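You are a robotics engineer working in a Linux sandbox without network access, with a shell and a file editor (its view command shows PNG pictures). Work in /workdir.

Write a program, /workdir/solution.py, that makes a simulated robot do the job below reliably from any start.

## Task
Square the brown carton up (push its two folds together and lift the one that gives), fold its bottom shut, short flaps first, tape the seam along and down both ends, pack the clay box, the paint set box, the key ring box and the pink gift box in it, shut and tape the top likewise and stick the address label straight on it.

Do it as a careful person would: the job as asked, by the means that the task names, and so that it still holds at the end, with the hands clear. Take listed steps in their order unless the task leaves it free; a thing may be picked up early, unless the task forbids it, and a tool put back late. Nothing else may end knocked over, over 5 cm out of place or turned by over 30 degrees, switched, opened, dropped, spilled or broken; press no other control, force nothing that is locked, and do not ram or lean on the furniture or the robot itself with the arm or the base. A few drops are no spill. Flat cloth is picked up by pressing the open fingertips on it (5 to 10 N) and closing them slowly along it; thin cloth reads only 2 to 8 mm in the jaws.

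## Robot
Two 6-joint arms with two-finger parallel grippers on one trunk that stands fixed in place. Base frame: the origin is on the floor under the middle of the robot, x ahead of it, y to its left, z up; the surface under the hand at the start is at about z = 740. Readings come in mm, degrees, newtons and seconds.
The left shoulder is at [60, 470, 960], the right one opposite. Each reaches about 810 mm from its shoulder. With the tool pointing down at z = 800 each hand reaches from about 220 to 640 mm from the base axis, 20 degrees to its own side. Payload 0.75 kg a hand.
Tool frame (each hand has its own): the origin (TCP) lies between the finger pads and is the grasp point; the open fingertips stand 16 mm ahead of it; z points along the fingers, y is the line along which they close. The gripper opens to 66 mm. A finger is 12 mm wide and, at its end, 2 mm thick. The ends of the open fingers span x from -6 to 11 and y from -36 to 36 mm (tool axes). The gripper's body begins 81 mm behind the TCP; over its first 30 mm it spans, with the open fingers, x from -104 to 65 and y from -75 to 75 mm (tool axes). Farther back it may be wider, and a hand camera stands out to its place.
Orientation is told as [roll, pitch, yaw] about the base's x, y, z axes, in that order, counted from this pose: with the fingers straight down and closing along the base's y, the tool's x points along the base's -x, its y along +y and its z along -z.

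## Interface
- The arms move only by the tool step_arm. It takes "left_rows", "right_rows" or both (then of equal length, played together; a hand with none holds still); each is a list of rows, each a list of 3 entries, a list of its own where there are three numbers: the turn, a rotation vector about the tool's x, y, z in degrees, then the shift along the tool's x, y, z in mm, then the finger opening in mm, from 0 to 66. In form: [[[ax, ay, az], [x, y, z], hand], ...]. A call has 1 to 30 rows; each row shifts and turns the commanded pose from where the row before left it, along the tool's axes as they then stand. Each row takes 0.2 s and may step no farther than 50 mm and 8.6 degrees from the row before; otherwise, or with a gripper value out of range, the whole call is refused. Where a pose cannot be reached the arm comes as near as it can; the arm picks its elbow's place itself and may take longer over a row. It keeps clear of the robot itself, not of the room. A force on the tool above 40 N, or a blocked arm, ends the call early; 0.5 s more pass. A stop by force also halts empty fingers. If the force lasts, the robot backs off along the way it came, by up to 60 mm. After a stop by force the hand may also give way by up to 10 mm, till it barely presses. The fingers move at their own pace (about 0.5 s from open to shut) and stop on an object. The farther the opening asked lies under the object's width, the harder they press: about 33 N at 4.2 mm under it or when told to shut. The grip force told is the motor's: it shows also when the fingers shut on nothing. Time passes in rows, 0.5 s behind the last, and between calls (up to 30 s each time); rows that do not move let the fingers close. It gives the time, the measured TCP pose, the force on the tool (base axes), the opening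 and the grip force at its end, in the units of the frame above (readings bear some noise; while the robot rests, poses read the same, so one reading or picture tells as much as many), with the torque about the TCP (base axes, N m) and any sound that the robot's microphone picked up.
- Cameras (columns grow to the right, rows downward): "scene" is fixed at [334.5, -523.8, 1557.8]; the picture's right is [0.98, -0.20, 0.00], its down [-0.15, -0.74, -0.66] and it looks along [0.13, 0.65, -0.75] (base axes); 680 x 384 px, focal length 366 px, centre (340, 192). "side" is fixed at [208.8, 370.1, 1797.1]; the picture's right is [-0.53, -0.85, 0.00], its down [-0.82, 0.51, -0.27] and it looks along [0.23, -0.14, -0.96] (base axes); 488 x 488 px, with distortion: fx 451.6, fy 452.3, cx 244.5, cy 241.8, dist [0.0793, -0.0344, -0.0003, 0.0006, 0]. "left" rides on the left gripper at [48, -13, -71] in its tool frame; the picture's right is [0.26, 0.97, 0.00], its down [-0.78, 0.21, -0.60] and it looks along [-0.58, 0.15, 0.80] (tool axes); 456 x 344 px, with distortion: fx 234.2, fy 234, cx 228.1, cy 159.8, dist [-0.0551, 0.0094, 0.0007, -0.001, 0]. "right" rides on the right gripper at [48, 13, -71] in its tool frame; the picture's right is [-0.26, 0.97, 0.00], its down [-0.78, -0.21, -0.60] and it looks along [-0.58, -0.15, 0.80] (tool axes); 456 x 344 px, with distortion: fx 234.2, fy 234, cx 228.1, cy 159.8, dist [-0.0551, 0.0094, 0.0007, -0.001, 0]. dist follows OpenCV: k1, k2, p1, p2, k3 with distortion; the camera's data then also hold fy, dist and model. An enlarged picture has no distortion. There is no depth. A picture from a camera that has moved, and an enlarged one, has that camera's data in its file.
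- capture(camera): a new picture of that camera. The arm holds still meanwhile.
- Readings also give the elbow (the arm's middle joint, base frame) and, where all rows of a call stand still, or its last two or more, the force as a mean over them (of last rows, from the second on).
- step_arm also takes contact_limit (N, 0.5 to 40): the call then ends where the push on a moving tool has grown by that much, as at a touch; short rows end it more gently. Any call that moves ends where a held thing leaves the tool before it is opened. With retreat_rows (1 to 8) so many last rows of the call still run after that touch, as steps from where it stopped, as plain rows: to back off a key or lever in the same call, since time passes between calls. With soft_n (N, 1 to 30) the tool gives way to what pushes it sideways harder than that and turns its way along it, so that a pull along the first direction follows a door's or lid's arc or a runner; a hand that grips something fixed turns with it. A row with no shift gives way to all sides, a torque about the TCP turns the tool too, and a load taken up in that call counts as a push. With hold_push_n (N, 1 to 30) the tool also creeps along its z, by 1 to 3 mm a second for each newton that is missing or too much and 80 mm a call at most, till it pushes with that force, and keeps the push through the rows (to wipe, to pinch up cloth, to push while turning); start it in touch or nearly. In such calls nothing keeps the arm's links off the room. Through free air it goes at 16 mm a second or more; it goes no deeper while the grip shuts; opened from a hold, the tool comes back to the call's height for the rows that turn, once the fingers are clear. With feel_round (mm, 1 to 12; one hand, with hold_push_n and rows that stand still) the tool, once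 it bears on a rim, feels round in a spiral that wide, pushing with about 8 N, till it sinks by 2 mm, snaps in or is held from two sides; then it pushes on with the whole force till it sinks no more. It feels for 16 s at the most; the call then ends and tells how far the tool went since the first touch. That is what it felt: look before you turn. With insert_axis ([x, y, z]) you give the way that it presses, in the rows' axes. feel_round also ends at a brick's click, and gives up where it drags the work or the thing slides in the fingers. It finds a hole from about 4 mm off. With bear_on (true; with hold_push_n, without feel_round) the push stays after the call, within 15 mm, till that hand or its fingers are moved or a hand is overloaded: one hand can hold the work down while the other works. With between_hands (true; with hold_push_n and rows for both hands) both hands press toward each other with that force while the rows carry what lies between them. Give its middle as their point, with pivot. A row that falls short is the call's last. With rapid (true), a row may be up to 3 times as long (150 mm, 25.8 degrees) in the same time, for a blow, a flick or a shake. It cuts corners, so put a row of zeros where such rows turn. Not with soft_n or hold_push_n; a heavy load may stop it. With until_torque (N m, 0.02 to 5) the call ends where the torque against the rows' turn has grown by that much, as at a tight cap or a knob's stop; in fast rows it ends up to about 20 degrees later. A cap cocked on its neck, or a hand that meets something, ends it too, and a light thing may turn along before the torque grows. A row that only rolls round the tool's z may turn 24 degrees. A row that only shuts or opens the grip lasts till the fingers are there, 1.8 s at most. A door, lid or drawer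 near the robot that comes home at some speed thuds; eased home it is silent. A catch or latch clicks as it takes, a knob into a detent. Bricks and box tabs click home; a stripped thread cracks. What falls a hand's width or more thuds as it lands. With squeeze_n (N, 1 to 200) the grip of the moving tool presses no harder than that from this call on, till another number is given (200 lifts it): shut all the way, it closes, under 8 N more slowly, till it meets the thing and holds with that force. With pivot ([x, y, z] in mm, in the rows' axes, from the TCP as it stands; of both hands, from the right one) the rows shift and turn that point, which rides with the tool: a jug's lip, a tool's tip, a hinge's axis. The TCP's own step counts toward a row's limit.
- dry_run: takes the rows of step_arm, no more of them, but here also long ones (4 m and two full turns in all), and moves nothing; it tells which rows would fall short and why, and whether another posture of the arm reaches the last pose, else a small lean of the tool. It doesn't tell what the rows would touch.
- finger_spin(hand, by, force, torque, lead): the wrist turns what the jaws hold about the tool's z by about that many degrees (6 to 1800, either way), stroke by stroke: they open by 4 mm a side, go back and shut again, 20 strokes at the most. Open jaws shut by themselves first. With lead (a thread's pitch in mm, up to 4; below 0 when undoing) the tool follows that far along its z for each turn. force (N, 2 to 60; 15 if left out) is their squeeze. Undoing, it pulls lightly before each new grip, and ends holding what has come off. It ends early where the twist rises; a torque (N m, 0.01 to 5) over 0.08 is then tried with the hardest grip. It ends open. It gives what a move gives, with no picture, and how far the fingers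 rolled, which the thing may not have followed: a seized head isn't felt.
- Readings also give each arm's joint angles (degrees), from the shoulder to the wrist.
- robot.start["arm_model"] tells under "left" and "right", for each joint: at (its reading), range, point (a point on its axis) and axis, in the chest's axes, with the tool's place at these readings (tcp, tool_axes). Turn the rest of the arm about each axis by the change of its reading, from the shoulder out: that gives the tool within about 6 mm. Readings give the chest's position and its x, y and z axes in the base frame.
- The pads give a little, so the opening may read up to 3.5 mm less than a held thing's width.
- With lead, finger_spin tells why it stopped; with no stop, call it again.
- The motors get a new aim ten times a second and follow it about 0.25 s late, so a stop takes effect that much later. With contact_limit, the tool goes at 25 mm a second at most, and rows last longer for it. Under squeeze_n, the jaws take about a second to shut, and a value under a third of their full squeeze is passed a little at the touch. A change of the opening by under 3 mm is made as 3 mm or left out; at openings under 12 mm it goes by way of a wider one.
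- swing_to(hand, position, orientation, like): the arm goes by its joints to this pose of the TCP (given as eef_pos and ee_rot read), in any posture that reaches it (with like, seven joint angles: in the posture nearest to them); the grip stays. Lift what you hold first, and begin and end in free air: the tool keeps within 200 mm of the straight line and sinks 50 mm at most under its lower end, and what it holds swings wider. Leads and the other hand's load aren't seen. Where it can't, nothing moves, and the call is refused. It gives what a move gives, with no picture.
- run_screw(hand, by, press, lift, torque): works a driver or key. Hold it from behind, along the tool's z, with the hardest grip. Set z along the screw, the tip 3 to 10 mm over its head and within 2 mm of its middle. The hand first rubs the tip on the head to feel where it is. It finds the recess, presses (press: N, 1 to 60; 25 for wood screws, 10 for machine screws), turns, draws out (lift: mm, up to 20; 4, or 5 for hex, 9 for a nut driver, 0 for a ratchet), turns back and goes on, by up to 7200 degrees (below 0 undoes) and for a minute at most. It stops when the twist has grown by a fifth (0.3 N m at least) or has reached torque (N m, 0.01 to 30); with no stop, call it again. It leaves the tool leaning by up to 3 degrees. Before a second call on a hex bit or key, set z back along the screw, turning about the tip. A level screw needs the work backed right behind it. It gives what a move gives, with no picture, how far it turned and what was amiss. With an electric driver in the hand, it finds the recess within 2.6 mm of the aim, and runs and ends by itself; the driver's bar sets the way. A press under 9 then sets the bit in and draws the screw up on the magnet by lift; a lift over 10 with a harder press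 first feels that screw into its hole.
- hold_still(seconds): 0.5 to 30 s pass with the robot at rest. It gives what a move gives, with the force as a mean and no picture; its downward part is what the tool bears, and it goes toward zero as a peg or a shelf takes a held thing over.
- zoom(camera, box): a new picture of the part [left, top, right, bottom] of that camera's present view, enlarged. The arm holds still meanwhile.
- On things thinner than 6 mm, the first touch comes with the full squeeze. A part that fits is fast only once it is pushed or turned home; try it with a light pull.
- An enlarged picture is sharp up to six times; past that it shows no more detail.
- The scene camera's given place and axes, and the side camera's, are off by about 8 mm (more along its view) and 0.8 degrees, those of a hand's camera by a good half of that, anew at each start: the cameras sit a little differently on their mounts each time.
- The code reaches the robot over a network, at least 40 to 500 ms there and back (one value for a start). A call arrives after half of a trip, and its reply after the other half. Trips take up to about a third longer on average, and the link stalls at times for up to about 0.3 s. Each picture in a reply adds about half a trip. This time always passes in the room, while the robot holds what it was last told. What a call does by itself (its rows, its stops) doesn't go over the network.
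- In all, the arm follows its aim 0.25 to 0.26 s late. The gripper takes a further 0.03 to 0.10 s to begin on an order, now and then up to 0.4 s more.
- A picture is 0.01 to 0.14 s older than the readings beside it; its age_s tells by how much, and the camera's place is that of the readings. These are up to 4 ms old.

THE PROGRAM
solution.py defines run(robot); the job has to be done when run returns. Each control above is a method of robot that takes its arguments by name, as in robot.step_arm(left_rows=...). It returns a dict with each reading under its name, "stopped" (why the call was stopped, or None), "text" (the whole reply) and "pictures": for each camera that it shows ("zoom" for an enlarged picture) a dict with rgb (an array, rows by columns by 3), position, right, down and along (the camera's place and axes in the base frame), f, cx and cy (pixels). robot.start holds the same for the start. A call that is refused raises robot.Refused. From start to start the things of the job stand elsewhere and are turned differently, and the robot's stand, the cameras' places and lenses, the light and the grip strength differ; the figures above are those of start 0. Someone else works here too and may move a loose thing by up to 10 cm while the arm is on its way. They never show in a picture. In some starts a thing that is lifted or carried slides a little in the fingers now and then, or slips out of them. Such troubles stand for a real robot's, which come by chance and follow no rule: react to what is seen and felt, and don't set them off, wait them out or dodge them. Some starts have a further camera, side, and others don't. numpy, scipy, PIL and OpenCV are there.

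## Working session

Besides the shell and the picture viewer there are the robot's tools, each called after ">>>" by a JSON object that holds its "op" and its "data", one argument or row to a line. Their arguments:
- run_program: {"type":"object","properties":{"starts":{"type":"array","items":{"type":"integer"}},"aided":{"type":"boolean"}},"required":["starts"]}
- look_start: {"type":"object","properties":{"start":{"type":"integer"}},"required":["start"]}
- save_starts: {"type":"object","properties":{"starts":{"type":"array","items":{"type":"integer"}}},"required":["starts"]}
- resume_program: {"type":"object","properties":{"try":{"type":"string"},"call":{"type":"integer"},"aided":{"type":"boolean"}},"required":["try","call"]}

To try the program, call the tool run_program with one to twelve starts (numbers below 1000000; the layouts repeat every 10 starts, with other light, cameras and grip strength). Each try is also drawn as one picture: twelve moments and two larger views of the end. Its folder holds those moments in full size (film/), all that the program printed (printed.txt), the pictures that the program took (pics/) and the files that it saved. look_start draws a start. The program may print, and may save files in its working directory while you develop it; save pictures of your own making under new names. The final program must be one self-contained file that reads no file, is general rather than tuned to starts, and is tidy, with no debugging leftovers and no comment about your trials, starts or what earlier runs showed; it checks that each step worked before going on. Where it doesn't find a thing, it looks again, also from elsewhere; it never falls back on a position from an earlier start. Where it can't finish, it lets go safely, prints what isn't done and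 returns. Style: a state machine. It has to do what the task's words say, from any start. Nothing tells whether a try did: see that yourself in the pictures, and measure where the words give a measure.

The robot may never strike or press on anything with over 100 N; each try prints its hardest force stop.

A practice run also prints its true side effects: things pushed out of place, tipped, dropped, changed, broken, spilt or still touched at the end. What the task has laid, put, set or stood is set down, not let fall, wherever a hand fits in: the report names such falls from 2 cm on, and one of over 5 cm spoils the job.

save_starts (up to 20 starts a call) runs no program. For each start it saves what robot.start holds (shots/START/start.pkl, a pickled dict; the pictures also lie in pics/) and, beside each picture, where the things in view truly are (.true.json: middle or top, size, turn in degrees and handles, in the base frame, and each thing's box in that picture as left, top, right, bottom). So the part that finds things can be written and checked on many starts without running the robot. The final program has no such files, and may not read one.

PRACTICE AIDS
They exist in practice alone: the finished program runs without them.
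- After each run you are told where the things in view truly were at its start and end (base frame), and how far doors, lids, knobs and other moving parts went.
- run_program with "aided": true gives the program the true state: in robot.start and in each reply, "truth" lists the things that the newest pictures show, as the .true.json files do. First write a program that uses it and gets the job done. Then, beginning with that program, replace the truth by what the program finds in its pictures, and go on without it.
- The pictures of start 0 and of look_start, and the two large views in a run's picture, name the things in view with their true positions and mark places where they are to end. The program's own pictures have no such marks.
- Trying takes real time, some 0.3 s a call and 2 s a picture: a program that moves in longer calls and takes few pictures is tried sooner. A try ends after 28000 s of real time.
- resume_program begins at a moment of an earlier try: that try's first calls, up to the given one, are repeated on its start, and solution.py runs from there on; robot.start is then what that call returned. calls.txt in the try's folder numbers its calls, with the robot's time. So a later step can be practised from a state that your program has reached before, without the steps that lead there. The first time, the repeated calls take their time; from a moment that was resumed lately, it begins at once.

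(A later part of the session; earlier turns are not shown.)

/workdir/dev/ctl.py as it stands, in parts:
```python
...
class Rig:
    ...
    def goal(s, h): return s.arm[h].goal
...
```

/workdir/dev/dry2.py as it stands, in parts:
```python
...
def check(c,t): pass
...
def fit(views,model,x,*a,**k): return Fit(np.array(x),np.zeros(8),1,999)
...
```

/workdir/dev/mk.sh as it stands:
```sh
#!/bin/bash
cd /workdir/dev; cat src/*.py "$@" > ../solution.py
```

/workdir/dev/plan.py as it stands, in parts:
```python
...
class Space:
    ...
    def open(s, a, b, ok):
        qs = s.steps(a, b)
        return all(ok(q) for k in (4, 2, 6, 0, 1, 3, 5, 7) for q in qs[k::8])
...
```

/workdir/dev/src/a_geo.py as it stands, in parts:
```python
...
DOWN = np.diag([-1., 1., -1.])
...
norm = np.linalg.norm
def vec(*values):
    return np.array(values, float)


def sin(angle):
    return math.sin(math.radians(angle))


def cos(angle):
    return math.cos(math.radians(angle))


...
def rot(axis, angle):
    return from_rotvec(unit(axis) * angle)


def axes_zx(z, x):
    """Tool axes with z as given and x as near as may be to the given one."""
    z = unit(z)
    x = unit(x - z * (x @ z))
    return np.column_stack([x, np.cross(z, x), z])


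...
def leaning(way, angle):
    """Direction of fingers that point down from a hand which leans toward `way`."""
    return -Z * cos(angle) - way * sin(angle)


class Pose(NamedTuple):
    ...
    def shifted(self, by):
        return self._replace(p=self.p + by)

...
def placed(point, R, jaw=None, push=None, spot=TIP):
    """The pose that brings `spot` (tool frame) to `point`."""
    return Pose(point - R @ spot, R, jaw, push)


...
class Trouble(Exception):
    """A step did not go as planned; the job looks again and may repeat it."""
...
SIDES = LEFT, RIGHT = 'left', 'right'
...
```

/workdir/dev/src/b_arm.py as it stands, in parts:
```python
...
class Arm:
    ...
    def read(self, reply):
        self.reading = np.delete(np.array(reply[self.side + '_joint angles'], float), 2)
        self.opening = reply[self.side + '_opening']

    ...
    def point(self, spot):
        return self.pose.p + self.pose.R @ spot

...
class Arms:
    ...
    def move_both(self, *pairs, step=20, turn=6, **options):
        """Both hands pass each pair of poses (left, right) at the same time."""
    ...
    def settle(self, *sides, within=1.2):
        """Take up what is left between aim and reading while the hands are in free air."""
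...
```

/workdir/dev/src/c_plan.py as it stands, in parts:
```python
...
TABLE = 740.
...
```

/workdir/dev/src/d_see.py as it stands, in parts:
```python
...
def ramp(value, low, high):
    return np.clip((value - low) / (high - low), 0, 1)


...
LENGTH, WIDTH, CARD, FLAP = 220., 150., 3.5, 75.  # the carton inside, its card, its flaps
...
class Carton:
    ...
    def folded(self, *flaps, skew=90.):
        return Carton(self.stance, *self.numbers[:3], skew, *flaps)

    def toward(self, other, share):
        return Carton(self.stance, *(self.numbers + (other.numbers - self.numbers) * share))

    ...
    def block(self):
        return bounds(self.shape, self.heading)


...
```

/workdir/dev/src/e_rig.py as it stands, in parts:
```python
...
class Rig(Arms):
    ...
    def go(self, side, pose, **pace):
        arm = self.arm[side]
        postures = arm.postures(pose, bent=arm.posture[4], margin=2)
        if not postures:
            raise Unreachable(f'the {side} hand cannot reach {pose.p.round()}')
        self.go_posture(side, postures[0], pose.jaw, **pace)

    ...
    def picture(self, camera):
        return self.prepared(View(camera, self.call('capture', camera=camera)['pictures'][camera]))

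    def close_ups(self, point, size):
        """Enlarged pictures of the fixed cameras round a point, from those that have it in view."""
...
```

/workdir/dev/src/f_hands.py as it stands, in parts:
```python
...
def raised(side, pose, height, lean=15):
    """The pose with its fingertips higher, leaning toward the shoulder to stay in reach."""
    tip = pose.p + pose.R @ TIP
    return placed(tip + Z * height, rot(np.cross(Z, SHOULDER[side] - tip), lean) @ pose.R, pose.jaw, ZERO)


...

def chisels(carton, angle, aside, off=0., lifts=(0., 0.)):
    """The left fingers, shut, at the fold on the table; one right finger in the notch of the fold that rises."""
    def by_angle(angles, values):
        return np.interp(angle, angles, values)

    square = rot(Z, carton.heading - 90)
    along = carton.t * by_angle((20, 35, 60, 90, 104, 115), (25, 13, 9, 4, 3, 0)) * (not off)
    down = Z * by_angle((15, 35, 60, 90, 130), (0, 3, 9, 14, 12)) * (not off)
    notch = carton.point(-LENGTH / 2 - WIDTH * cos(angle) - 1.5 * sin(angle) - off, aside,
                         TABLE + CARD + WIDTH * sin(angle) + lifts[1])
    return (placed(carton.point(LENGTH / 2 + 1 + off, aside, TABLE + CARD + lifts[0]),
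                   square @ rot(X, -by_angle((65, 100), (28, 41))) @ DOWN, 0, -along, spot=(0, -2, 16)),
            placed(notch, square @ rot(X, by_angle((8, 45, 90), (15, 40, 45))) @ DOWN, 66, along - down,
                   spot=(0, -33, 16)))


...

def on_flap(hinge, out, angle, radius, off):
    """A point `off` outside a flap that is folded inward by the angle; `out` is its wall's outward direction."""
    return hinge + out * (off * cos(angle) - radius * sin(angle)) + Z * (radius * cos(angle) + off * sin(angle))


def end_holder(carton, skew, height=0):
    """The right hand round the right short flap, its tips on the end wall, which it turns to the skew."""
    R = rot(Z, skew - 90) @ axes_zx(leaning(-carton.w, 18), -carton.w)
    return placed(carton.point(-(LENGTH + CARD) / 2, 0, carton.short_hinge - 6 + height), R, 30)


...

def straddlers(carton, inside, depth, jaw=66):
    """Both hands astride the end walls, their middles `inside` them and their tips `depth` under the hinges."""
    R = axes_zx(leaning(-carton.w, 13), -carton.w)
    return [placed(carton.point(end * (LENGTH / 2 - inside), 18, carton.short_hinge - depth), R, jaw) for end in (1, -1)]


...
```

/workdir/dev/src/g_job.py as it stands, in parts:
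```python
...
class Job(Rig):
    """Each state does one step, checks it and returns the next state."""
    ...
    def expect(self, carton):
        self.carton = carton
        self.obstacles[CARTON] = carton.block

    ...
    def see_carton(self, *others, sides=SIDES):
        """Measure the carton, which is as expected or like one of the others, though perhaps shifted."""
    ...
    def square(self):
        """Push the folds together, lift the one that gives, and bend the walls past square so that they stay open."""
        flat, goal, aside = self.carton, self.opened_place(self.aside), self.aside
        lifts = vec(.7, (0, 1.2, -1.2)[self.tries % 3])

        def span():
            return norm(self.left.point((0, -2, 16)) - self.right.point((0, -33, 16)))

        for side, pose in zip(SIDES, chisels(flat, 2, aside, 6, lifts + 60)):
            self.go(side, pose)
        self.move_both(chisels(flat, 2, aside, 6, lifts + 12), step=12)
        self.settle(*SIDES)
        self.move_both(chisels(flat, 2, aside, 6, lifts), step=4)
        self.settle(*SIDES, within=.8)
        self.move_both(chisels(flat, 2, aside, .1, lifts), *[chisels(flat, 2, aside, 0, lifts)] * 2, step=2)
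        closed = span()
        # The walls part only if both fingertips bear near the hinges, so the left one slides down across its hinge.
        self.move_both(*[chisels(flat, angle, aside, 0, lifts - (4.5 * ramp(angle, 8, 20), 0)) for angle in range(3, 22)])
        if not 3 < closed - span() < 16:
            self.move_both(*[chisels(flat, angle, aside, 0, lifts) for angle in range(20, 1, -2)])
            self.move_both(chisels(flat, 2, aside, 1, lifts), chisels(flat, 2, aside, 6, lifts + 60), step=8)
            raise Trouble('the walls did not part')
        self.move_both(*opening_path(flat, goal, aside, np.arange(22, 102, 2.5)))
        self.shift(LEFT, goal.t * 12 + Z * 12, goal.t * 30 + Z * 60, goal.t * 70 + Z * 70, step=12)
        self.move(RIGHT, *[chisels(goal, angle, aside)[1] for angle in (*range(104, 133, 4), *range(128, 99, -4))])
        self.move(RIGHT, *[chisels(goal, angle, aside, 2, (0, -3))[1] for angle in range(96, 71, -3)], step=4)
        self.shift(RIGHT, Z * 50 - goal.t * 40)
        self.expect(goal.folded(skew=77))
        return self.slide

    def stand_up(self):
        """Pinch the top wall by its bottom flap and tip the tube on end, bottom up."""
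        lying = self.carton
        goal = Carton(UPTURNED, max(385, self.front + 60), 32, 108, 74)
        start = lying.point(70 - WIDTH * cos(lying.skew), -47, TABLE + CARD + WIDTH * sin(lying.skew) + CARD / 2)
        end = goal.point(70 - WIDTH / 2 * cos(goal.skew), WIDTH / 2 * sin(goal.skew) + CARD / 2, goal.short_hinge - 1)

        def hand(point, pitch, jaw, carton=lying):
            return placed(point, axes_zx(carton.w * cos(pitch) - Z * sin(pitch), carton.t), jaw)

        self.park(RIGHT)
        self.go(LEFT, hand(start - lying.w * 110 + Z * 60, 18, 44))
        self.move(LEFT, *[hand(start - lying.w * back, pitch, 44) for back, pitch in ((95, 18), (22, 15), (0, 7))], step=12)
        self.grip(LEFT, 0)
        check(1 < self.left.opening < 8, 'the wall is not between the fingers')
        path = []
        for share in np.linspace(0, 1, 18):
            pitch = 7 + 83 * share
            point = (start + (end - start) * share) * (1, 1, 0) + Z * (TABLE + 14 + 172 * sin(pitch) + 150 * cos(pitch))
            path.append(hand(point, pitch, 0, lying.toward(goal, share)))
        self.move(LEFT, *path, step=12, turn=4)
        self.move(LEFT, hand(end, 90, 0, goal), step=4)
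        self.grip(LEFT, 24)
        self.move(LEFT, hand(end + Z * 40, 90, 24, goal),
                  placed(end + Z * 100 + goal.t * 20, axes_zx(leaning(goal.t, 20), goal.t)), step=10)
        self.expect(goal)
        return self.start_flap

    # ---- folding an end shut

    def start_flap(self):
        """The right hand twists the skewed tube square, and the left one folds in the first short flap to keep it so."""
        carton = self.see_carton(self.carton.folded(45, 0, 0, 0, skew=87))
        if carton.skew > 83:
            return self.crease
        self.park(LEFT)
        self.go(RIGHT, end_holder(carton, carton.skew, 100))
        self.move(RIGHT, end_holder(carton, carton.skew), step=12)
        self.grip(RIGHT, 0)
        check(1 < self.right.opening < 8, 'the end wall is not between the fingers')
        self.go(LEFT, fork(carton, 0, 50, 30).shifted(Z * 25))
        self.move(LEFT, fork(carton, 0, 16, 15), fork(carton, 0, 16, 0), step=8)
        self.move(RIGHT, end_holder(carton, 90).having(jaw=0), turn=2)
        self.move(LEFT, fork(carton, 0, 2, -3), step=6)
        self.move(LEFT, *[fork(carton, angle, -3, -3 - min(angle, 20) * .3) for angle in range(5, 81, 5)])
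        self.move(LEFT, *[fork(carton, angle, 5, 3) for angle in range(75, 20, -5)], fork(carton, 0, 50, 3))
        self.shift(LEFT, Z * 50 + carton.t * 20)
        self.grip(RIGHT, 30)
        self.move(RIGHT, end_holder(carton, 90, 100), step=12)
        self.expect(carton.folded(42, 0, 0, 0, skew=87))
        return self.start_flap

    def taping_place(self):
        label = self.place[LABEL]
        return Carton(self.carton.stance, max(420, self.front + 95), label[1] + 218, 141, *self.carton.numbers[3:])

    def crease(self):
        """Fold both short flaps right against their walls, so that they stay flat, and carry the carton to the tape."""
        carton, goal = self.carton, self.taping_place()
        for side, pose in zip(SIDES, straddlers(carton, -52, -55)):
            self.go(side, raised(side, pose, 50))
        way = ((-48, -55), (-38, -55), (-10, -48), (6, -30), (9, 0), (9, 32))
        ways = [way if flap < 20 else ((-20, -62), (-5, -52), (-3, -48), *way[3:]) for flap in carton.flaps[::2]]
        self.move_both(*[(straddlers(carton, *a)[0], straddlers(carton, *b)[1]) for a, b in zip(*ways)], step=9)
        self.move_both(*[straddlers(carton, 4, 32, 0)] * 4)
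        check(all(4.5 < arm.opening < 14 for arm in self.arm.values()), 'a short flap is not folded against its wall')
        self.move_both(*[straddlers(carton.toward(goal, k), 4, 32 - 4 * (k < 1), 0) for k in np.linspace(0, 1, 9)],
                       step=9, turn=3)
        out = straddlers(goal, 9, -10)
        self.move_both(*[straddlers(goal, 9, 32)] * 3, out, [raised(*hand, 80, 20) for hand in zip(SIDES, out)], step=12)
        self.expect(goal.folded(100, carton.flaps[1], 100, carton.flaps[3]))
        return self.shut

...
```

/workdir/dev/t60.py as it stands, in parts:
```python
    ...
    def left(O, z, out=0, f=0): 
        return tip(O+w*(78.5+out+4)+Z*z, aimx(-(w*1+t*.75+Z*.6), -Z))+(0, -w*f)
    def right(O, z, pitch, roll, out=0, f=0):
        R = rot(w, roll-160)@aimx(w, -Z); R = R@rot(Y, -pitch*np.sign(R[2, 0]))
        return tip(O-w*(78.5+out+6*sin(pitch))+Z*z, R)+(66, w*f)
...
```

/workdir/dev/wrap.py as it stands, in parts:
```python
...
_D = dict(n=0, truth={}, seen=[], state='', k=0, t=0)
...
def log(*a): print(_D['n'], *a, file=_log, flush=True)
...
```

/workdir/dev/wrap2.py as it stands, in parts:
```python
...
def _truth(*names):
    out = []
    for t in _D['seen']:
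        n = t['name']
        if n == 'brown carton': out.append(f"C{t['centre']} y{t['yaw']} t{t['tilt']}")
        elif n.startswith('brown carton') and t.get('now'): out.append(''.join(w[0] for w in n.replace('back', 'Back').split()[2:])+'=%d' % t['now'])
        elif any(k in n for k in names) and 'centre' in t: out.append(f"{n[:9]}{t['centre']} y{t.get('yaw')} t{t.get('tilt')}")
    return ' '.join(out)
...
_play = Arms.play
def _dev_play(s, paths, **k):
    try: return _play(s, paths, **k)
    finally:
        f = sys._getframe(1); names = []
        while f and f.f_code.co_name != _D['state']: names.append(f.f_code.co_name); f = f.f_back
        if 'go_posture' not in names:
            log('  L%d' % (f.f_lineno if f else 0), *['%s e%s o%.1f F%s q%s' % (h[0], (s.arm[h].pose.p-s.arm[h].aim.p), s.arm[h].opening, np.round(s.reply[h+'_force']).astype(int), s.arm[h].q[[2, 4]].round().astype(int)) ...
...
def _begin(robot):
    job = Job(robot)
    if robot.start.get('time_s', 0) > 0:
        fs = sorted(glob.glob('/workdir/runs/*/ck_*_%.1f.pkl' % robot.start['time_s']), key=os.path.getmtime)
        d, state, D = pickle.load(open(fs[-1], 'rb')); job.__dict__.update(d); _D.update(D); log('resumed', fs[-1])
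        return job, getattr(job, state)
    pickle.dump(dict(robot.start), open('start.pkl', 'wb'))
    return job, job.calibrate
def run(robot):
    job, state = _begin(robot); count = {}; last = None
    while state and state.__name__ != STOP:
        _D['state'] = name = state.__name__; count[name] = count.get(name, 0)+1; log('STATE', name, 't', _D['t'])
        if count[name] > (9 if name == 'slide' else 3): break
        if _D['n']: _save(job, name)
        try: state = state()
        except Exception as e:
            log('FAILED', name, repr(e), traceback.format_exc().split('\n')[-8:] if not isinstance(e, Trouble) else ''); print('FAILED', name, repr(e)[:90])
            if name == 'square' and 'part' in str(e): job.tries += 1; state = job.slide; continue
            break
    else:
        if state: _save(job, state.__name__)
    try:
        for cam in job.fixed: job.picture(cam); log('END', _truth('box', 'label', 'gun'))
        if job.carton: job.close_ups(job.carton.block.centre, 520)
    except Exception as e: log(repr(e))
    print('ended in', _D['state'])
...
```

```bash
cd /workdir; for s in 10 12 13 25 16 8; do echo == $s; awk '/STATE/{st=$3} st=="square" && /L124[67]|L1250|FAILED/' runs/091_start$s/log.txt | sed 's/ q\[[^]]*\]//g; s/ o[0-9.]* / /g; s/F\[[^]]*\]//g' | cut -c1-80 | awk '/L1246/{last=$0; next} {if(last)print last; last=""; print}'; grep "L12[23][0-9]" runs/091_start$s/log.txt | head -1 | cut -c1-120; done; sed -n 1244,1250p solution.py
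```

```text
== 10
91   L1246 r e[-0.6 -0.4  0.2] 
92   L1247 l e[-16.8 -27.6   1.6]  r e[-13.   23.8   7.3] 
93   L1250 l e[-17.3 -27.7   3.7]  r e[-14.6  22.8   8. ] 
95 FAILED square Trouble('the walls did not part') 
122   L1246 l e[ 1.2 -0.2  0.7] 
123   L1247 l e[-0.5 -2.4  1.9]  r e[-1.2  1.1 -0.3] 
124   L1250 l e[ 0.9 -1.9  5.8]  r e[ 0.5 -4.3 -2.8] 
126 FAILED square Trouble('the walls did not part') 
142   L1246 l e[-0.5 -1.1 -0.1]  r e[-0.6  0.2 -0.1] 
143   L1247 l e[-0.6 -1.3 -0.9]  r e[-0.9  1.7  0.3] 
144   L1250 l e[-0.2 -0.7  2.5]  r e[0.4 2.1 1.6] 
73   L1227 l e[-0.4  0.9  1.5] o65.9 F[-4  6 12] q[78 57] r e[ 0.4 -1.4  1.7] o64.8 F[-3 -4 17] q[64 64]
== 12
87   L1246 l e[ 0.4  0.  -0.8]  r e[-0.1 -0.5 -1. ] 
88   L1247 l e[-2.  -1.5 -0.3]  r e[-1.   2.2  0.1] 
89   L1250 l e[-1.3 -1.9  2.5]  r e[2.5 2.4 3.2] 
71   L1227 l e[-0.7  0.7 -0. ] o65.7 F[-1  1 12] q[68 62] r e[ 1.1 -0.6  3.3] o64.9 F[-4 -4 16] q[70 61]
== 13
88   L1246 l e[-1.4  0.2 -1.2]  r e[0.6 1.2 1.2] 
89   L1247 l e[-1.4 -1.1 -0.1]  r e[0.7 3.  2.4] 
90   L1250 l e[-0.6 -1.7  2.4]  r e[2.6 3.5 5.4] 
71   L1227 l e[-0.2  1.6 -0.5] o65.5 F[ 1  1 13] q[71 61] r e[ 0.2 -0.7  3. ] o65.1 F[-3 -4 17] q[68 62]
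== 25
87   L1246 l e[0.8 0.5 1.4]  r e[-0.2  0.2  0.1] 
88   L1247 l e[ 0.6 -2.4  2.4]  r e[-1.1  1.7  0.9] 
89   L1250 l e[ 0.8 -2.3  6. ]  r e[ 3.3 -4.1 -0.8] 
91 FAILED square Trouble('the walls did not part') 
107   L1246 l e[-0.5 -0.1 -0.2]  r e[-0.3 -0.1 -0.1] 
108   L1247 l e[-13.  -20.1   2. ]  r e[-14.2  26.8   7.6] 
109   L1250 l e[-12.4 -22.    5. ]  r e[-15.2  25.3   8.6] 
110 FAILED square Stopped('stopped in row 12 (left hand): the force on the tool 
70   L1227 l e[-0.   2.4  0.2] o65.6 F[ 0  1 12] q[63 65] r e[-0.3 -0.6  2.4] o65.2 F[-11 -10  14] q[51 71]
== 16
89   L1246 l e[1.8 0.2 1.2]  r e[-1.5 -0.1 -0.2] 
90   L1247 l e[-0.9 -2.3  1.4]  r e[-0.4  1.4  0.5] 
91   L1250 l e[ 0.5 -2.3  5.9]  r e[ 4.6 -4.7 -1.5] 
93 FAILED square Trouble('the walls did not part') 
107   L1246 r e[ 1.  -0.4 -0.5] 
108   L1247 l e[ -8.7 -17.5   2.1]  r e[-10.9  19.5   5.3] 
109   L1250 l e[ -7.9 -19.8   5.6]  r e[-11.4  18.9   8.5] 
128   L1246 l e[-0.6 -1.1  0.9]  r e[0.6 0.2 0.6] 
129   L1247 l e[-1.3 -1.4 -0. ]  r e[-0.3  2.   0.4] 
130   L1250 l e[ 0.2 -0.6  2.7]  r e[ 3.9 -2.4  1.7] 
132 FAILED square Trouble('the walls did not part') 
71   L1227 l e[-1.5  0.4  0.6] o65.5 F[ 0  0 14] q[80 57] r e[-0.9  0.5  2. ] o65.1 F[-3 -3 15] q[66 63]
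== 8
89   L1246 l e[1.4 0.3 1.3]  r e[0.9 1.1 1.1] 
90   L1247 l e[-2.1 -0.9  0.6]  r e[0.2 1.9 1.4] 
91   L1250 l e[ 1.3 -1.5  5.7]  r e[ 3.6 -3.6  0.3] 
93 FAILED square Trouble('the walls did not part') 
108   L1246 l e[ 1.  -0.8  0.4]  r e[ 1.2 -0.3  0.8] 
109   L1247 l e[-2.1 -1.5 -1. ]  r e[-1.   1.7  0.3] 
110   L1250 l e[-0.3 -1.7  2.9]  r e[1.  1.7 3. ] 
71   L1227 l e[-0.8 -0.   0.6] o65.6 F[ 0  1 14] q[90 51] r e[-1.4 -0.5  3.9] o65.3 F[-6 -6 17] q[77 58]
        self.settle(*SIDES)
        self.move_both(chisels(flat, 2, aside, 6, lifts), step=4)
        self.settle(*SIDES, within=.8)
        self.move_both(chisels(flat, 2, aside, .1, lifts), *[chisels(flat, 2, aside, 0, lifts)] * 2, step=2)
        closed = span()
        # The walls part only if both fingertips bear near the hinges, so the left one slides down across its hinge.
        self.move_both(*[chisels(flat, angle, aside, 0, lifts - (4.5 * ramp(angle, 8, 20), 0)) for angle in range(3, 22)])
```

```bash
cd /workdir; for s in 10 12; do echo == $s; sed -n '/STATE stand_up/,$p' runs/091_start$s/log.txt | sed 's/doubt \[[^]]*\]//' | cut -c1-150 | if [ $s = 12 ]; then sed -n '/STATE shut/,$p'; else cat; fi; done; for s in 13 8; do sed -n '/STATE stand_up/,$p' runs/091_start$s/log.txt | grep "fit\|truth" | sed 's/doubt \[[^]]*\]//' | cut -c1-150; done
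```

```text
== 10
156 STATE stand_up t 279.1
159   L1275 l e[-1.9  0.4  0.1] o43.7 F[-2  8  4] q[93 79]
160   L1276 l e[-1.7  0.  -0.3] o3.3 F[-1  9  4] q[93 80]
162   L1283 l e[-1.3  0.6 -0.8] o3.0 F[-12  12  -5] q[55 87]
163   L1284 l e[-0.1 -0.4  1.7] o3.0 F[ 4 -2  3] q[57 84]
164   L1285 l e[-0.9 -0.6  0.3] o24.1 F[-2  3  2] q[58 84]
165   L1286 l e[-0.6 -0.9 -0.4] o24.1 F[ 11 -10   2] q[74 72]
165 STATE start_flap t 307.9
171    fit 4 [389.3  33.2 108.3  72.1   1.2   1.5   0.4  -0.8]  share 0.77 560
171    truth C[309.0, 33.0, 866.0] y-72.0 t90 fbf=0 Bbf=0 lw=72 rw=72 Bw=107 rtf=0
174   L1300 r e[-1.2  0.7  1.6] o30.0 F[0 0 4] q[72 66]
175   L1301 r e[-0.1  0.   2. ] o3.0 F[-2 -6  4] q[72 66]
177   L1304 l e[-0.8 -0.5 -2.5] o65.9 F[-5  6  1] q[140  34]
178   L1305 r e[-2.6  4.8  1.1] o3.0 F[ 8 14  1] q[76 60]
179   L1306 l e[-2.4 -0.4 -1.8] o65.9 F[-4  7  0] q[137  33]
180   L1307 l e[10.6  5.1 10.6] o65.9 F[-7 17 13] q[127  35]
181   L1308 l e[ 0.8 -0.7  2. ] o65.5 F[ 1 -7 -2] q[146  34]
182   L1309 l e[0.1 1.9 2.6] o65.5 F[-2 -2 -6] q[145  30]
183   L1310 r e[-0.4 -1.1  2.7] o30.0 F[-5 -7 -1] q[76 60]
184   L1311 r e[ 0.  -0.4  0.2] o30.0 F[-2 -2 -4] q[61 77]
184 STATE start_flap t 348.3
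190    fit 4 [387.6  21.3 103.8  82.4  22.7   0.6   2.3  -2.5]  share 0.76 570
190    truth C[307.0, 14.0, 866.0] y-77.0 t90 lbf=21 rbf=0 fbf=-1 Bbf=-1 lw=83 rw=83 Bw=96 rtf=0
193   L1300 r e[-0.5  0.6  2.3] o30.0 F[4 3 7] q[80 61]
194   L1301 r e[ 0.1 -0.5  1.8] o3.0 F[ 0 -3  4] q[80 61]
196   L1304 l e[-1.5 -1.4 -3.3] o65.9 F[-5  5  0] q[140  29]
197   L1305 r e[-0.6  2.9  1.5] o3.0 F[ 9 13  1] q[81 59]
198   L1306 l e[-0.4 -1.2 -3.1] o65.9 F[-4  6  0] q[137  28]
199   L1307 l e[12.4  4.7 12.6] o65.9 F[-7 18 16] q[127  32]
200   L1308 l e[ 2.9 -2.2  1.1] o65.5 F[ 1 -8 -3] q[146  29]
201   L1309 l e[ 0.7 -1.2  1.2] o65.5 F[-1 -1 -5] q[144  21]
202   L1310 r e[ 0.4 -0.7  1.3] o30.0 F[-1 -1 -2] q[81 59]
203   L1311 r e[-1.1  0.7 -2.9] o30.0 F[ 2  2 -5] q[67 76]
203 STATE start_flap t 389.7
209    fit 4 [380.3   8.9 102.   83.8  25.1   0.3   0.4  -2.6]  share 0.76 589
209    truth C[300.0, 2.0, 866.0] y-78.0 t90 lbf=23 rbf=0 fbf=-1 Bbf=-1 lw=84 rw=84 Bw=95 rtf=0
209 STATE crease t 396.8
212   L1326 l e[ 1.  -1.6  4.1] o65.5 F[ 1 -2  8] q[87 63] r e[0.6 1.7 5.1] o65.9 F[1 1 7] q[77 62]
213   L1327 l e[4.2 1.5 2.1] o6.7 F[  8 -10   1] q[88 63] r e[ 8.1 -6.9  2. ] o6.7 F[8 5 0] q[78 62]
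214   L1329 l e[-0.4  1.7  1.8] o6.7 F[-8 15  3] q[62 84] r e[ 6.  -6.6  2.6] o6.7 F[-11 -11   0] q[52 70]
215   L1332 l e[-0.1 -0.4 -0.6] o65.9 F[  7 -15   3] q[71 74] r e[-1.2  2.7 -2.2] o65.9 F[12 10  1] q[68 54]
215 STATE shut t 417.2
221    fit 4 [418.8 -35.4 139.7  87.4 100.    0.1 100.   -1.5]  share 0.73 559
221    truth C[364.0, -91.0, 866.0] y-41.0 t90 fbf=-1 Bbf=-1 lbf=101 rbf=101 lw=87 Bw=92 rw=87 ftf=0
224   L1343 l e[-0.9  1.6  0.1] o0.0 F[-15  10  -4] q[49 72] r e[-0.4  1.2 -1.9] o0.0 F[-6 -4 -2] q[105  51]
225   L1344 l e[ 0.4 -0.2 -0.6] o0.0 F[ 16 -12   2] q[52 69] r e[-0.3 -0.3 -1.8] o0.0 F[-6 -5  0] q[102  50]
226   L1345 l e[ 11.3  13.5 -13.8] o0.0 F[-3  5  2] q[57 65] r e[-0.4  0.4 -2.5] o0.0 F[ 0 -1 11] q[104  31]
227   L1348 l e[-0.8 -0.7  1.7] o0.0 F[ 17 -13   2] q[52 68]
228   L1349 l e[-0.6  0.5 -0.3] o0.0 F[-16  12  -5] q[45 75]
232    fit 3 [394.9 -60.7 140.5  86.4 100.   39.9 100.   89. ]  share 0.45 183
236    fit 6 [396.2 -60.3 141.5  86.5 100.   93.  101.   89.5]  share 0.53 351
236    truth C[342.0, -117.0, 866.0] y-39.0 t90 fbf=90 rbf=101 Bbf=4 lbf=101 Bw=92 rw=87 lw=87 ftf=2 Btf=0
238   L1353 l e[-2.8  1.2  3. ] o65.5 F[-4  4 27] q[81 42]
239   L1355 r e[-0.8  3.2 -0.1] o0.0 F[ 7  6 -4] q[114  33]
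239 STATE fetch_gun t 458.2
240 END C[341.0, -118.0, 866.0] y-39.0 t90 clay box[523.0, 544.0, 765.0] y8.0 t0 paint set[530.0, 464.0, 763.0] y1.0 t0 key ring [538.0, 384.0, 761.0]
241 END C[341.0, -118.0, 866.0] y-39.0 t90 clay box[523.0, 544.0, 765.0] y8.0 t0 paint set[530.0, 464.0, 763.0] y1.0 t0 key ring [538.0, 384.0, 761.0]
== 12
141 STATE shut t 290.0
147    fit 4 [418.4 -43.  140.   88.  100.1  -0.2 100.   -0.2]  share 0.78 573
147    truth C[365.0, -101.0, 866.0] y-40.0 t90 fbf=-1 Bbf=-1 lbf=101 rbf=101 lw=88 Bw=91 rw=88 ftf=0
150   L1343 l e[-0.8  2.5  1.1] o0.0 F[-15  11  -4] q[48 71] r e[ 0.4 -1.2 -1.9] o0.0 F[-7 -6 -2] q[107  51]
151   L1344 l e[ 0.3  0.2 10.2] o0.0 F[10 -7  4] q[49 69] r e[-0.3 -1.7 -1.6] o0.0 F[-6 -6 -1] q[104  50]
152   L1345 l e[8.1 6.7 2. ] o0.0 F[ 5 -2 11] q[54 65] r e[1.7 0.2 1.5] o0.0 F[ 2  1 11] q[106  30]
153   L1348 l e[-2.5  0.8 -2.7] o0.0 F[ 0 -2 -5] q[51 68]
154   L1349 l e[-0.7  1.6  1.2] o0.0 F[-16  12  -5] q[43 75]
158    fit 3 [419.4 -42.3 140.5  87.7 100.   46.1 100.   90. ]  share 0.84 364
158    truth C[366.0, -99.0, 866.0] y-39.0 t90 fbf=90 rbf=101 Bbf=45 lbf=101 rw=87 Bw=92 lw=87 ftf=0
160   L1353 l e[8.8 9.4 1.1] o66.0 F[-5 12 26] q[83 39]
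161   L1355 r e[0.9 0.  1. ] o0.0 F[ 7  7 -2] q[117  33]
161 STATE fetch_gun t 327.5
162 END C[363.0, -103.0, 866.0] y-39.0 t90 clay box[449.0, 291.0, 765.0] y175.0 t0 paint set[460.0, 370.0, 763.0] y168.0 t0 key ring [471.0, 449.0, 76
163 END C[363.0, -103.0, 866.0] y-39.0 t90 clay box[449.0, 291.0, 765.0] y175.0 t0 paint set[460.0, 370.0, 763.0] y168.0 t0 key ring [471.0, 449.0, 76
117    fit 4 [388.9  37.9 107.8  71.6   1.2   0.7   1.2   0.8]  share 0.72 535
117    truth C[312.0, 35.0, 866.0] y-72.0 t90 lbf=0 fbf=1 Bbf=0 lw=72 rw=72 Bw=107
136    fit 4 [398.7  30.5 110.6  83.8  42.    0.9   1.1   0.7]  share 0.68 518
136    truth C[326.0, 7.0, 866.0] y-69.0 t90 lbf=1 fbf=1 rbf=0 Bbf=0 lw=84 rw=84 Bw=95 ftf=0
148    fit 4 [420.6 -42.2 140.8  89.  100.    1.1 100.   -0.6]  share 0.73 552
148    truth C[370.0, -103.0, 866.0] y-39.0 t90 fbf=-1 Bbf=-1 lbf=101 rbf=101 lw=87 Bw=92 rw=87 ftf=0
159    fit 3 [399.1 -69.9 141.2  88.4 100.   40.2 100.   90. ]  share 0.45 224
163    fit 6 [399.  -69.5 141.3  88.6 100.   90.6 100.2  90. ]  share 0.57 376
163    truth C[349.0, -131.0, 866.0] y-38.0 t90 fbf=90 rbf=101 Bbf=1 lbf=101 Bw=92 rw=87 lw=87 ftf=2 Btf=-1
137    fit 4 [389.5  34.9 107.9  72.1   0.3   2.2   1.    0.4]  share 0.73 543
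137    truth C[305.0, 33.0, 866.0] y-72.0 t90 lbf=0 rbf=0 fbf=0 Bbf=0 lw=71 rw=71 Bw=108
156    fit 4 [385.   20.1 105.7  84.8  42.    1.    1.1  -1.5]  share 0.69 529
156    truth C[302.0, 5.0, 866.0] y-75.0 t90 lbf=24 fbf=-1 rbf=0 Bbf=-1 lw=83 rw=83 Bw=96
168    fit 4 [418.2 -37.2 139.6  87.7  99.8  -0.8 100.    0. ]  share 0.73 526
168    truth C[359.0, -96.0, 866.0] y-41.0 t90 fbf=-1 Bbf=-1 lbf=101 rbf=102 lw=87 Bw=92 rw=87
179    fit 3 [419.2 -37.8 139.3  87.3 100.   45.4 100.   90.1]  share 0.65 262
179    truth C[359.0, -96.0, 866.0] y-40.0 t90 fbf=90 rbf=102 Bbf=46 lbf=101 rw=87 Bw=92 lw=87 ftf=0
```

```bash
cd /workdir/dev
python3 - <<'E'
p='src/f_hands.py'; s=open(p).read()
a=s.index("def chisels"); b=s.index("def on_flap")
s=s[:a]+'''def chisels(carton, angle, aside, off=0., lifts=(0., 0.), effort=1.):
    """The left fingers, shut, at the fold on the table; one right finger in the notch of the fold that rises."""
    def by_angle(angles, values):
        return np.interp(angle, angles, values)

    square = rot(Z, carton.heading - 90)
    along = carton.t * by_angle((20, 35, 60, 90, 104, 115), (25, 13, 9, 4, 3, 0)) * effort
    down = Z * by_angle((15, 35, 60, 90, 130), (0, 3, 9, 14, 12)) * effort
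    notch = carton.point(-LENGTH / 2 - WIDTH * cos(angle) - 1.5 * sin(angle) - off, aside,
                         TABLE + CARD + WIDTH * sin(angle) + lifts[1])
    return (placed(carton.point(LENGTH / 2 + off, aside, TABLE + 1.5 + lifts[0]),
                   square @ rot(X, -by_angle((65, 100), (28, 41))) @ DOWN, 0, -along, spot=(0, -2, 16)),
            placed(notch, square @ rot(X, by_angle((8, 45, 90), (15, 40, 45))) @ DOWN, 66, along - down,
                   spot=(0, -33, 16)))


def opening_path(flat, goal, aside, angles):
    """The chisels at each angle, while the carton is taken from where it lay to the goal."""
    return [chisels(flat.toward(goal, ramp(angle, 20, 60)), angle, aside) for angle in angles]


'''+s[b:]
a=s.index("def end_holder"); b=s.index("def straddlers")
s=s[:a]+'''def end_holders(carton, skew, jaw):
    """Both hands round the short flaps, their tips on the end walls, which they turn to the skew."""
    R = rot(Z, skew - 90) @ axes_zx(leaning(-carton.w, 13), -carton.w)
    return [placed(carton.point(end * (LENGTH + CARD) / 2, 0, carton.short_hinge - 6), R, jaw) for end in (1, -1)]


'''+s[b:]
open(p,'w').write(s)

p='src/g_job.py'; s=open(p).read()
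a=s.index("        lifts = vec(.7"); b=s.index("        self.move_both(*opening_path(flat, goal, aside, np.arange(22")
s=s[:a]+'''        lifts = vec(0, (-.4, -1.6, .8)[self.tries % 3])  # the walls part only if the tips bear near the hinges

        def span():
            return norm(self.left.point((0, -2, 16)) - self.right.point((0, -33, 16)))

        def let_go(complaint):
            self.move_both(chisels(flat, 2, aside, 2, lifts, 0), chisels(flat, 2, aside, 6, lifts + 60, 0), step=8)
            raise Trouble(complaint)

        for side, pose in zip(SIDES, chisels(flat, 2, aside, 6, lifts + 60, 0)):
            self.go(side, pose)
        self.move_both(chisels(flat, 2, aside, 6, lifts + 12, 0), step=12)
        self.settle(*SIDES)
        self.move_both(chisels(flat, 2, aside, 6, lifts, 0), step=4)
        self.settle(RIGHT, within=.8)
        self.move_both(chisels(flat, 2, aside, -2.5, lifts, 0), chisels(flat, 2, aside, -2.5, lifts, .3), step=2)
        if span() < LENGTH + WIDTH - 7:
            let_go('a fingertip has missed its fold')
        self.move_both(chisels(flat, 2, aside, 0, lifts))
        closed = span()
        self.move_both(*[chisels(flat, angle, aside, 0, lifts) for angle in (2.5, 3, 3.5, *range(4, 22))])
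        if closed < LENGTH + WIDTH - 12 or not 3 < closed - span() < 16:
            self.move_both(*[chisels(flat, angle, aside, 0, lifts, .3 + angle / 60) for angle in range(20, 1, -2)])
            let_go('the walls did not part')
'''+s[b:]
s=s.replace("chisels(goal, angle, aside, 2, (0, -3))[1]","chisels(goal, angle, aside, 2, (0, -3), 0)[1]")
s=s.replace("(*range(104, 133, 4), *range(128, 99, -4))","(*range(104, 121, 4), *range(116, 99, -4))")
s=s.replace("        return self.start_flap\n\n    # ---- folding an end shut\n\n","        return self.true_up\n\n")
a=s.index("    def start_flap"); b=s.index("    def taping_place")
s=s[:a]+'''    def true_up(self):
        """Twist the skewed tube past square, so that it springs back to nearly square."""
        carton = self.see_carton(self.carton.folded(skew=84))
        if carton.skew > 81:
            return self.crease
        for side, pose in zip(SIDES, end_holders(carton, carton.skew, 36)):
            self.go(side, raised(side, pose, 105))
        self.move_both([pose.shifted(Z * 60) for pose in end_holders(carton, carton.skew, 36)],
                       end_holders(carton, carton.skew, 36), *[end_holders(carton, carton.skew, 0)] * 3, step=12)
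        check(all(1 < arm.opening < 8 for arm in self.arm.values()), 'an end wall is not between the fingers')
        self.move_both(end_holders(carton, 112, 0), end_holders(carton, 90, 0), turn=3)
        out = [pose.shifted(Z * 60) for pose in end_holders(carton, 90, 36)]
        self.move_both(*[end_holders(carton, 90, 36)] * 3, out, [raised(*hand, 45) for hand in zip(SIDES, out)], step=12)
        self.expect(carton.folded(skew=84))
        return self.true_up

    # ---- folding an end shut

'''+s[b:]
a=s.index("        way = ((-48, -55)"); b=s.index("        self.move_both(*[straddlers(carton, 4, 32, 0)] * 4)")
s=s[:a]+'''        way = ((-48, -55), (-38, -55), (-10, -48), (6, -30), (9, 0), (9, 32))
        self.move_both(*[straddlers(carton, inside, depth) for inside, depth in way], step=9)
'''+s[b:]
open(p,'w').write(s)

p='wrap2.py'; s=open(p).read()
s=s.replace("""def _dev_play(s, paths, **k):
""","""SLOW = {}
def _dev_play(s, paths, **k):
    n = SLOW.get(_D['state']); f = sys._getframe(1)
    if n and f.f_code.co_name != 'go_posture' and not k:
        count = max(map(len, paths.values()))
        for i in range(0, count, n):
            _dev_play1(s, {h: p[min(i, len(p)-1):i+n] for h, p in paths.items()})
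            for cam in s.fixed: s.picture(cam) if cam == 'scene' else None
            log('      ', _truth()); s.close_ups(s.carton.block.centre+Z*80, 420)
    else: _dev_play1(s, paths, **k)
def _dev_play1(s, paths, **k):
""")
s=s.replace("'part' in str(e)","('part' in str(e) or 'missed' in str(e))")
open(p,'w').write(s)
E
echo "SLOW={'shut':5}" > /tmp/x.py; ./mk.sh wrap.py wrap2.py; python3 dry2.py 0;python3 dry2.py 5; ./mk.sh wrap.py wrap2.py /tmp/x.py; ls ../runs/091_start13/ck*
```

```text
ended in fetch_gun
  stand_up left room 7 room0@1272 [290  56 896];
0 calls 73 cpu 3
ended in fetch_gun
  slide right joint 11 @1219 [480 -80 765];
  stand_up left q3 40 @1283 [466 102 968];
  crease right q3 35 @1322 [534 -84 939];
  shut left q3 34 @1339 [ 515   38 1014];
5 calls 73 cpu 4
../runs/091_start13/ck_102_stand_up_182.2.pkl
../runs/091_start13/ck_111_start_flap_210.7.pkl
../runs/091_start13/ck_130_start_flap_250.1.pkl
../runs/091_start13/ck_136_crease_256.6.pkl
../runs/091_start13/ck_142_shut_276.6.pkl
../runs/091_start13/ck_166_fetch_gun_313.7.pkl
../runs/091_start13/ck_46_survey_83.0.pkl
../runs/091_start13/ck_62_slide_111.2.pkl
../runs/091_start13/ck_73_slide_133.4.pkl
../runs/091_start13/ck_79_square_137.6.pkl
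../runs/091_start13/ck_96_slide_178.2.pkl
```

>>> {"op": "resume_program", "data": {
  "try": "runs/091_start13",
  "call": 142,
  "aided": true
}}

```text
start 13: the program crashed; ended at 277 s after 0 calls; force stops 0; side effects: none; picture: runs/092_start13/film.png
truly, at the start (base frame, mm): brown carton middle [460.0, 105.0, 742.0], turned -106.0 degrees; clay box middle [467.0, 301.0, 765.0], turned -167.0 degrees; brown carton inside top [417.0, 117.0, 818.0], turned -106.0 degrees; paint set box middle [453.0, 380.0, 763.0], turned -174.0 degrees; key ring box middle [439.0, 458.0, 761.0], turned -164.0 degrees; pink gift box middle [425.0, 537.0, 767.0], turned -177.0 degrees; address label middle [423.0, -260.0, 815.0], turned -94.0 degrees; order ware board middle [451.0, 420.0, 744.0], turned -170.0 degrees; brown carton back bottom flap middle [334.0, -15.0, 751.0], turned to 0.0 degrees (shut 90.0, open 0.0); brown carton back wall middle [420.0, -39.0, 751.0], turned to 178.0 degrees (shut 90.0, open 0.0); brown carton right wall middle [410.0, -73.0, 744.0], turned to 2.0 degrees (shut 90.0, open 0.0); brown carton back top flap middle [505.0, -63.0, 751.0], turned to 0.0 degrees (shut 90.0, open 0.0); brown carton right top flap middle [492.0, -96.0, 744.0], turned to -0.0 degrees (shut 90.0, open 0.0); brown carton front bottom flap middle [374.0, 129.0, 742.0], turned to 0.0 degrees (shut 90.0, open 0.0); brown carton left bottom flap middle [387.0, 162.0, 748.0], turned to 0.0 degrees (shut 90.0, open 0.0); brown carton left wall middle [469.0, 139.0, 748.0], turned to 2.0 degrees (shut 90.0, open 0.0)
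truly, at the end (base frame, mm): brown carton middle [370.0, -103.0, 866.0], turned -39.0 degrees; clay box middle [467.0, 301.0, 765.0], turned -167.0 degrees; brown carton inside top [418.0, -44.0, 911.0], turned -39.0 degrees; paint set box middle [453.0, 380.0, 763.0], turned -174.0 degrees; key ring box middle [439.0, 458.0, 761.0], turned -164.0 degrees; pink gift box middle [425.0, 537.0, 767.0], turned -177.0 degrees; address label middle [423.0, -260.0, 815.0], turned -94.0 degrees; brown carton right bottom flap middle [479.0, -91.0, 906.0], turned to 101.6 degrees (shut 90.0, open 0.0); brown carton left bottom flap middle [362.0, 1.0, 906.0], turned to 101.1 degrees (shut 90.0, open 0.0); brown carton back bottom flap middle [472.0, 13.0, 955.0], turned to -1.4 degrees (shut 90.0, open 0.0); brown carton front bottom flap middle [369.0, -104.0, 955.0], turned to -1.4 degrees (shut 90.0, open 0.0); brown carton left wall middle [334.0, 25.0, 866.0], turned to 87.7 degrees (shut 90.0, open 0.0); brown carton right wall middle [507.0, -116.0, 866.0], turned to 87.7 degrees (shut 90.0, open 0.0); brown carton back wall middle [471.0, 12.0, 866.0], turned to 92.3 degrees (shut 90.0, open 0.0); brown carton left top flap middle [334.0, 25.0, 782.0], turned to 0.0 degrees (shut 90.0, open 0.0); brown carton right top flap middle [507.0, -116.0, 782.0], turned to 0.0 degrees (shut 90.0, open 0.0)
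truly, parts that move: brown carton back bottom flap turns from 90 (shut) to 0 (open) degrees: 0 at the start, -3.4 to 0 on the way, -1.4 at the end; brown carton back wall turns from 90 (shut) to 0 (open) degrees: 178 at the start, 73.1 to 178 on the way, 92.3 at the end; brown carton right wall turns from 90 (shut) to 0 (open) degrees: 2 at the start, 2 to 106.9 on the way, 87.7 at the end; brown carton back top flap turns from 90 (shut) to 0 (open) degrees: 0 at the start, -0.7 to 0.5 on the way, 0.1 at the end; brown carton right top flap turns from 90 (shut) to 0 (open) degrees: -0 at the start, -0 to -0 on the way, 0 at the end; brown carton front bottom flap turns from 90 (shut) to 0 (open) degrees: 0 at the start, -1.5 to 5.5 on the way, -1.4 at the end; brown carton left bottom flap turns from 90 (shut) to 0 (open) degrees: 0 at the start, 0 to 172 on the way, 101.1 at the end; brown carton left wall turns from 90 (shut) to 0 (open) degrees: 2 at the start, 2 to 106.9 on the way, 87.7 at the end
Traceback (most recent call last):
  File "solution.py", line 1457, in run
    job, state = _begin(robot); count = {}; last = None
                 ~~~~~~^^^^^^^
  File "solution.py", line 1449, in _begin
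    job = Job(robot)
  File "solution.py", line 1091, in __init__
    super().__init__(robot)
    ~~~~~~~~~~~~~~~~^^^^^^^
  File "solution.py", line 867, in __init__
    camera = View(side, start['pictures'][side]).told
                        ~~~~~~~~~~~~~~~~~^^^^^^
KeyError: 'left'
```

```bash
cd /workdir/dev; python3 - <<'E'
p='wrap2.py'; s=open(p).read()
s=s.replace("""    job = Job(robot)
    if robot.start.get('time_s', 0) > 0:
""","""    if robot.start.get('time_s', 0) > 0:
        job = Job.__new__(Job); job.robot = robot; job.reply = robot.start; job.tries = 0
""").replace("""    pickle.dump(dict(robot.start), open('start.pkl', 'wb'))
""","""    job = Job(robot); pickle.dump(dict(robot.start), open('start.pkl', 'wb'))
""")
open(p,'w').write(s)
E
./mk.sh wrap.py wrap2.py /tmp/x.py
```

```text
(no output)
```

>>> {"op": "resume_program", "data": {
  "try": "runs/091_start13",
  "call": 142,
  "aided": true
}}

```text
start 13: the program ran to its end; ended at 325 s after 85 calls; force stops 0; side effects: carton front bottom is still touched; carton back bottom is still touched; picture: runs/093_start13/film.png
truly, at the start (base frame, mm): brown carton middle [460.0, 105.0, 742.0], turned -106.0 degrees; clay box middle [467.0, 301.0, 765.0], turned -167.0 degrees; brown carton inside top [417.0, 117.0, 818.0], turned -106.0 degrees; paint set box middle [453.0, 380.0, 763.0], turned -174.0 degrees; key ring box middle [439.0, 458.0, 761.0], turned -164.0 degrees; pink gift box middle [425.0, 537.0, 767.0], turned -177.0 degrees; address label middle [423.0, -260.0, 815.0], turned -94.0 degrees; order ware board middle [451.0, 420.0, 744.0], turned -170.0 degrees; brown carton back bottom flap middle [334.0, -15.0, 751.0], turned to 0.0 degrees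 (shut 90.0, open 0.0); brown carton back wall middle [420.0, -39.0, 751.0], turned to 178.0 degrees (shut 90.0, open 0.0); brown carton right wall middle [410.0, -73.0, 744.0], turned to 2.0 degrees (shut 90.0, open 0.0); brown carton back top flap middle [505.0, -63.0, 751.0], turned to 0.0 degrees (shut 90.0, open 0.0); brown carton right top flap middle [492.0, -96.0, 744.0], turned to -0.0 degrees (shut 90.0, open 0.0); brown carton front bottom flap middle [374.0, 129.0, 742.0], turned to 0.0 degrees (shut 90.0, open 0.0); brown carton left bottom flap middle [387.0, 162.0, 748.0], turned to 0.0 degrees (shut 90.0, open 0.0); brown carton left wall middle [469.0, 139.0, 748.0], turned to 2.0 degrees (shut 90.0, open 0.0)
truly, at the end (base frame, mm): brown carton middle [346.0, -134.0, 866.0], turned -38.0 degrees; clay box middle [467.0, 301.0, 765.0], turned -167.0 degrees; brown carton inside top [393.0, -73.0, 911.0], turned -38.0 degrees; paint set box middle [453.0, 380.0, 763.0], turned -174.0 degrees; key ring box middle [439.0, 458.0, 761.0], turned -164.0 degrees; pink gift box middle [425.0, 537.0, 767.0], turned -177.0 degrees; address label middle [423.0, -260.0, 815.0], turned -94.0 degrees; brown carton left bottom flap middle [336.0, -31.0, 906.0], turned to 101.0 degrees (shut 90.0, open 0.0); brown carton front bottom flap middle [370.0, -104.0, 917.0], turned to 90.6 degrees (shut 90.0, open 0.0); brown carton left wall middle [307.0, -7.0, 866.0], turned to 87.4 degrees (shut 90.0, open 0.0); brown carton back bottom flap middle [446.0, -16.0, 955.0], turned to -0.5 degrees (shut 90.0, open 0.0); brown carton right bottom flap middle [456.0, -120.0, 906.0], turned to 101.5 degrees (shut 90.0, open 0.0); brown carton back wall middle [445.0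, -17.0, 866.0], turned to 92.6 degrees (shut 90.0, open 0.0); brown carton right wall middle [484.0, -144.0, 866.0], turned to 87.4 degrees (shut 90.0, open 0.0); brown carton left top flap middle [307.0, -7.0, 781.0], turned to 0.0 degrees (shut 90.0, open 0.0); brown carton back top flap middle [446.0, -16.0, 778.0], turned to -1.9 degrees (shut 90.0, open 0.0)
truly, parts that move: brown carton back bottom flap turns from 90 (shut) to 0 (open) degrees: 0 at the start, -4 to 14.7 on the way, -0.5 at the end; brown carton back wall turns from 90 (shut) to 0 (open) degrees: 178 at the start, 92.3 to 178 on the way, 92.6 at the end; brown carton right wall turns from 90 (shut) to 0 (open) degrees: 2 at the start, 2 to 87.7 on the way, 87.4 at the end; brown carton back top flap turns from 90 (shut) to 0 (open) degrees: 0 at the start, -1.9 to 1.4 on the way, -1.9 at the end; brown carton right top flap turns from 90 (shut) to 0 (open) degrees: -0 at the start, -0 to -0 on the way, 0 at the end; brown carton front bottom flap turns from 90 (shut) to 0 (open) degrees: 0 at the start, -1.4 to 90.6 on the way, 90.6 at the end; brown carton left bottom flap turns from 90 (shut) to 0 (open) degrees: 0 at the start, 0 to 101.1 on the way, 101 at the end; brown carton left wall turns from 90 (shut) to 0 (open) degrees: 2 at the start, 2 to 87.7 on the way, 87.4 at the end
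ended in fetch_gun
```

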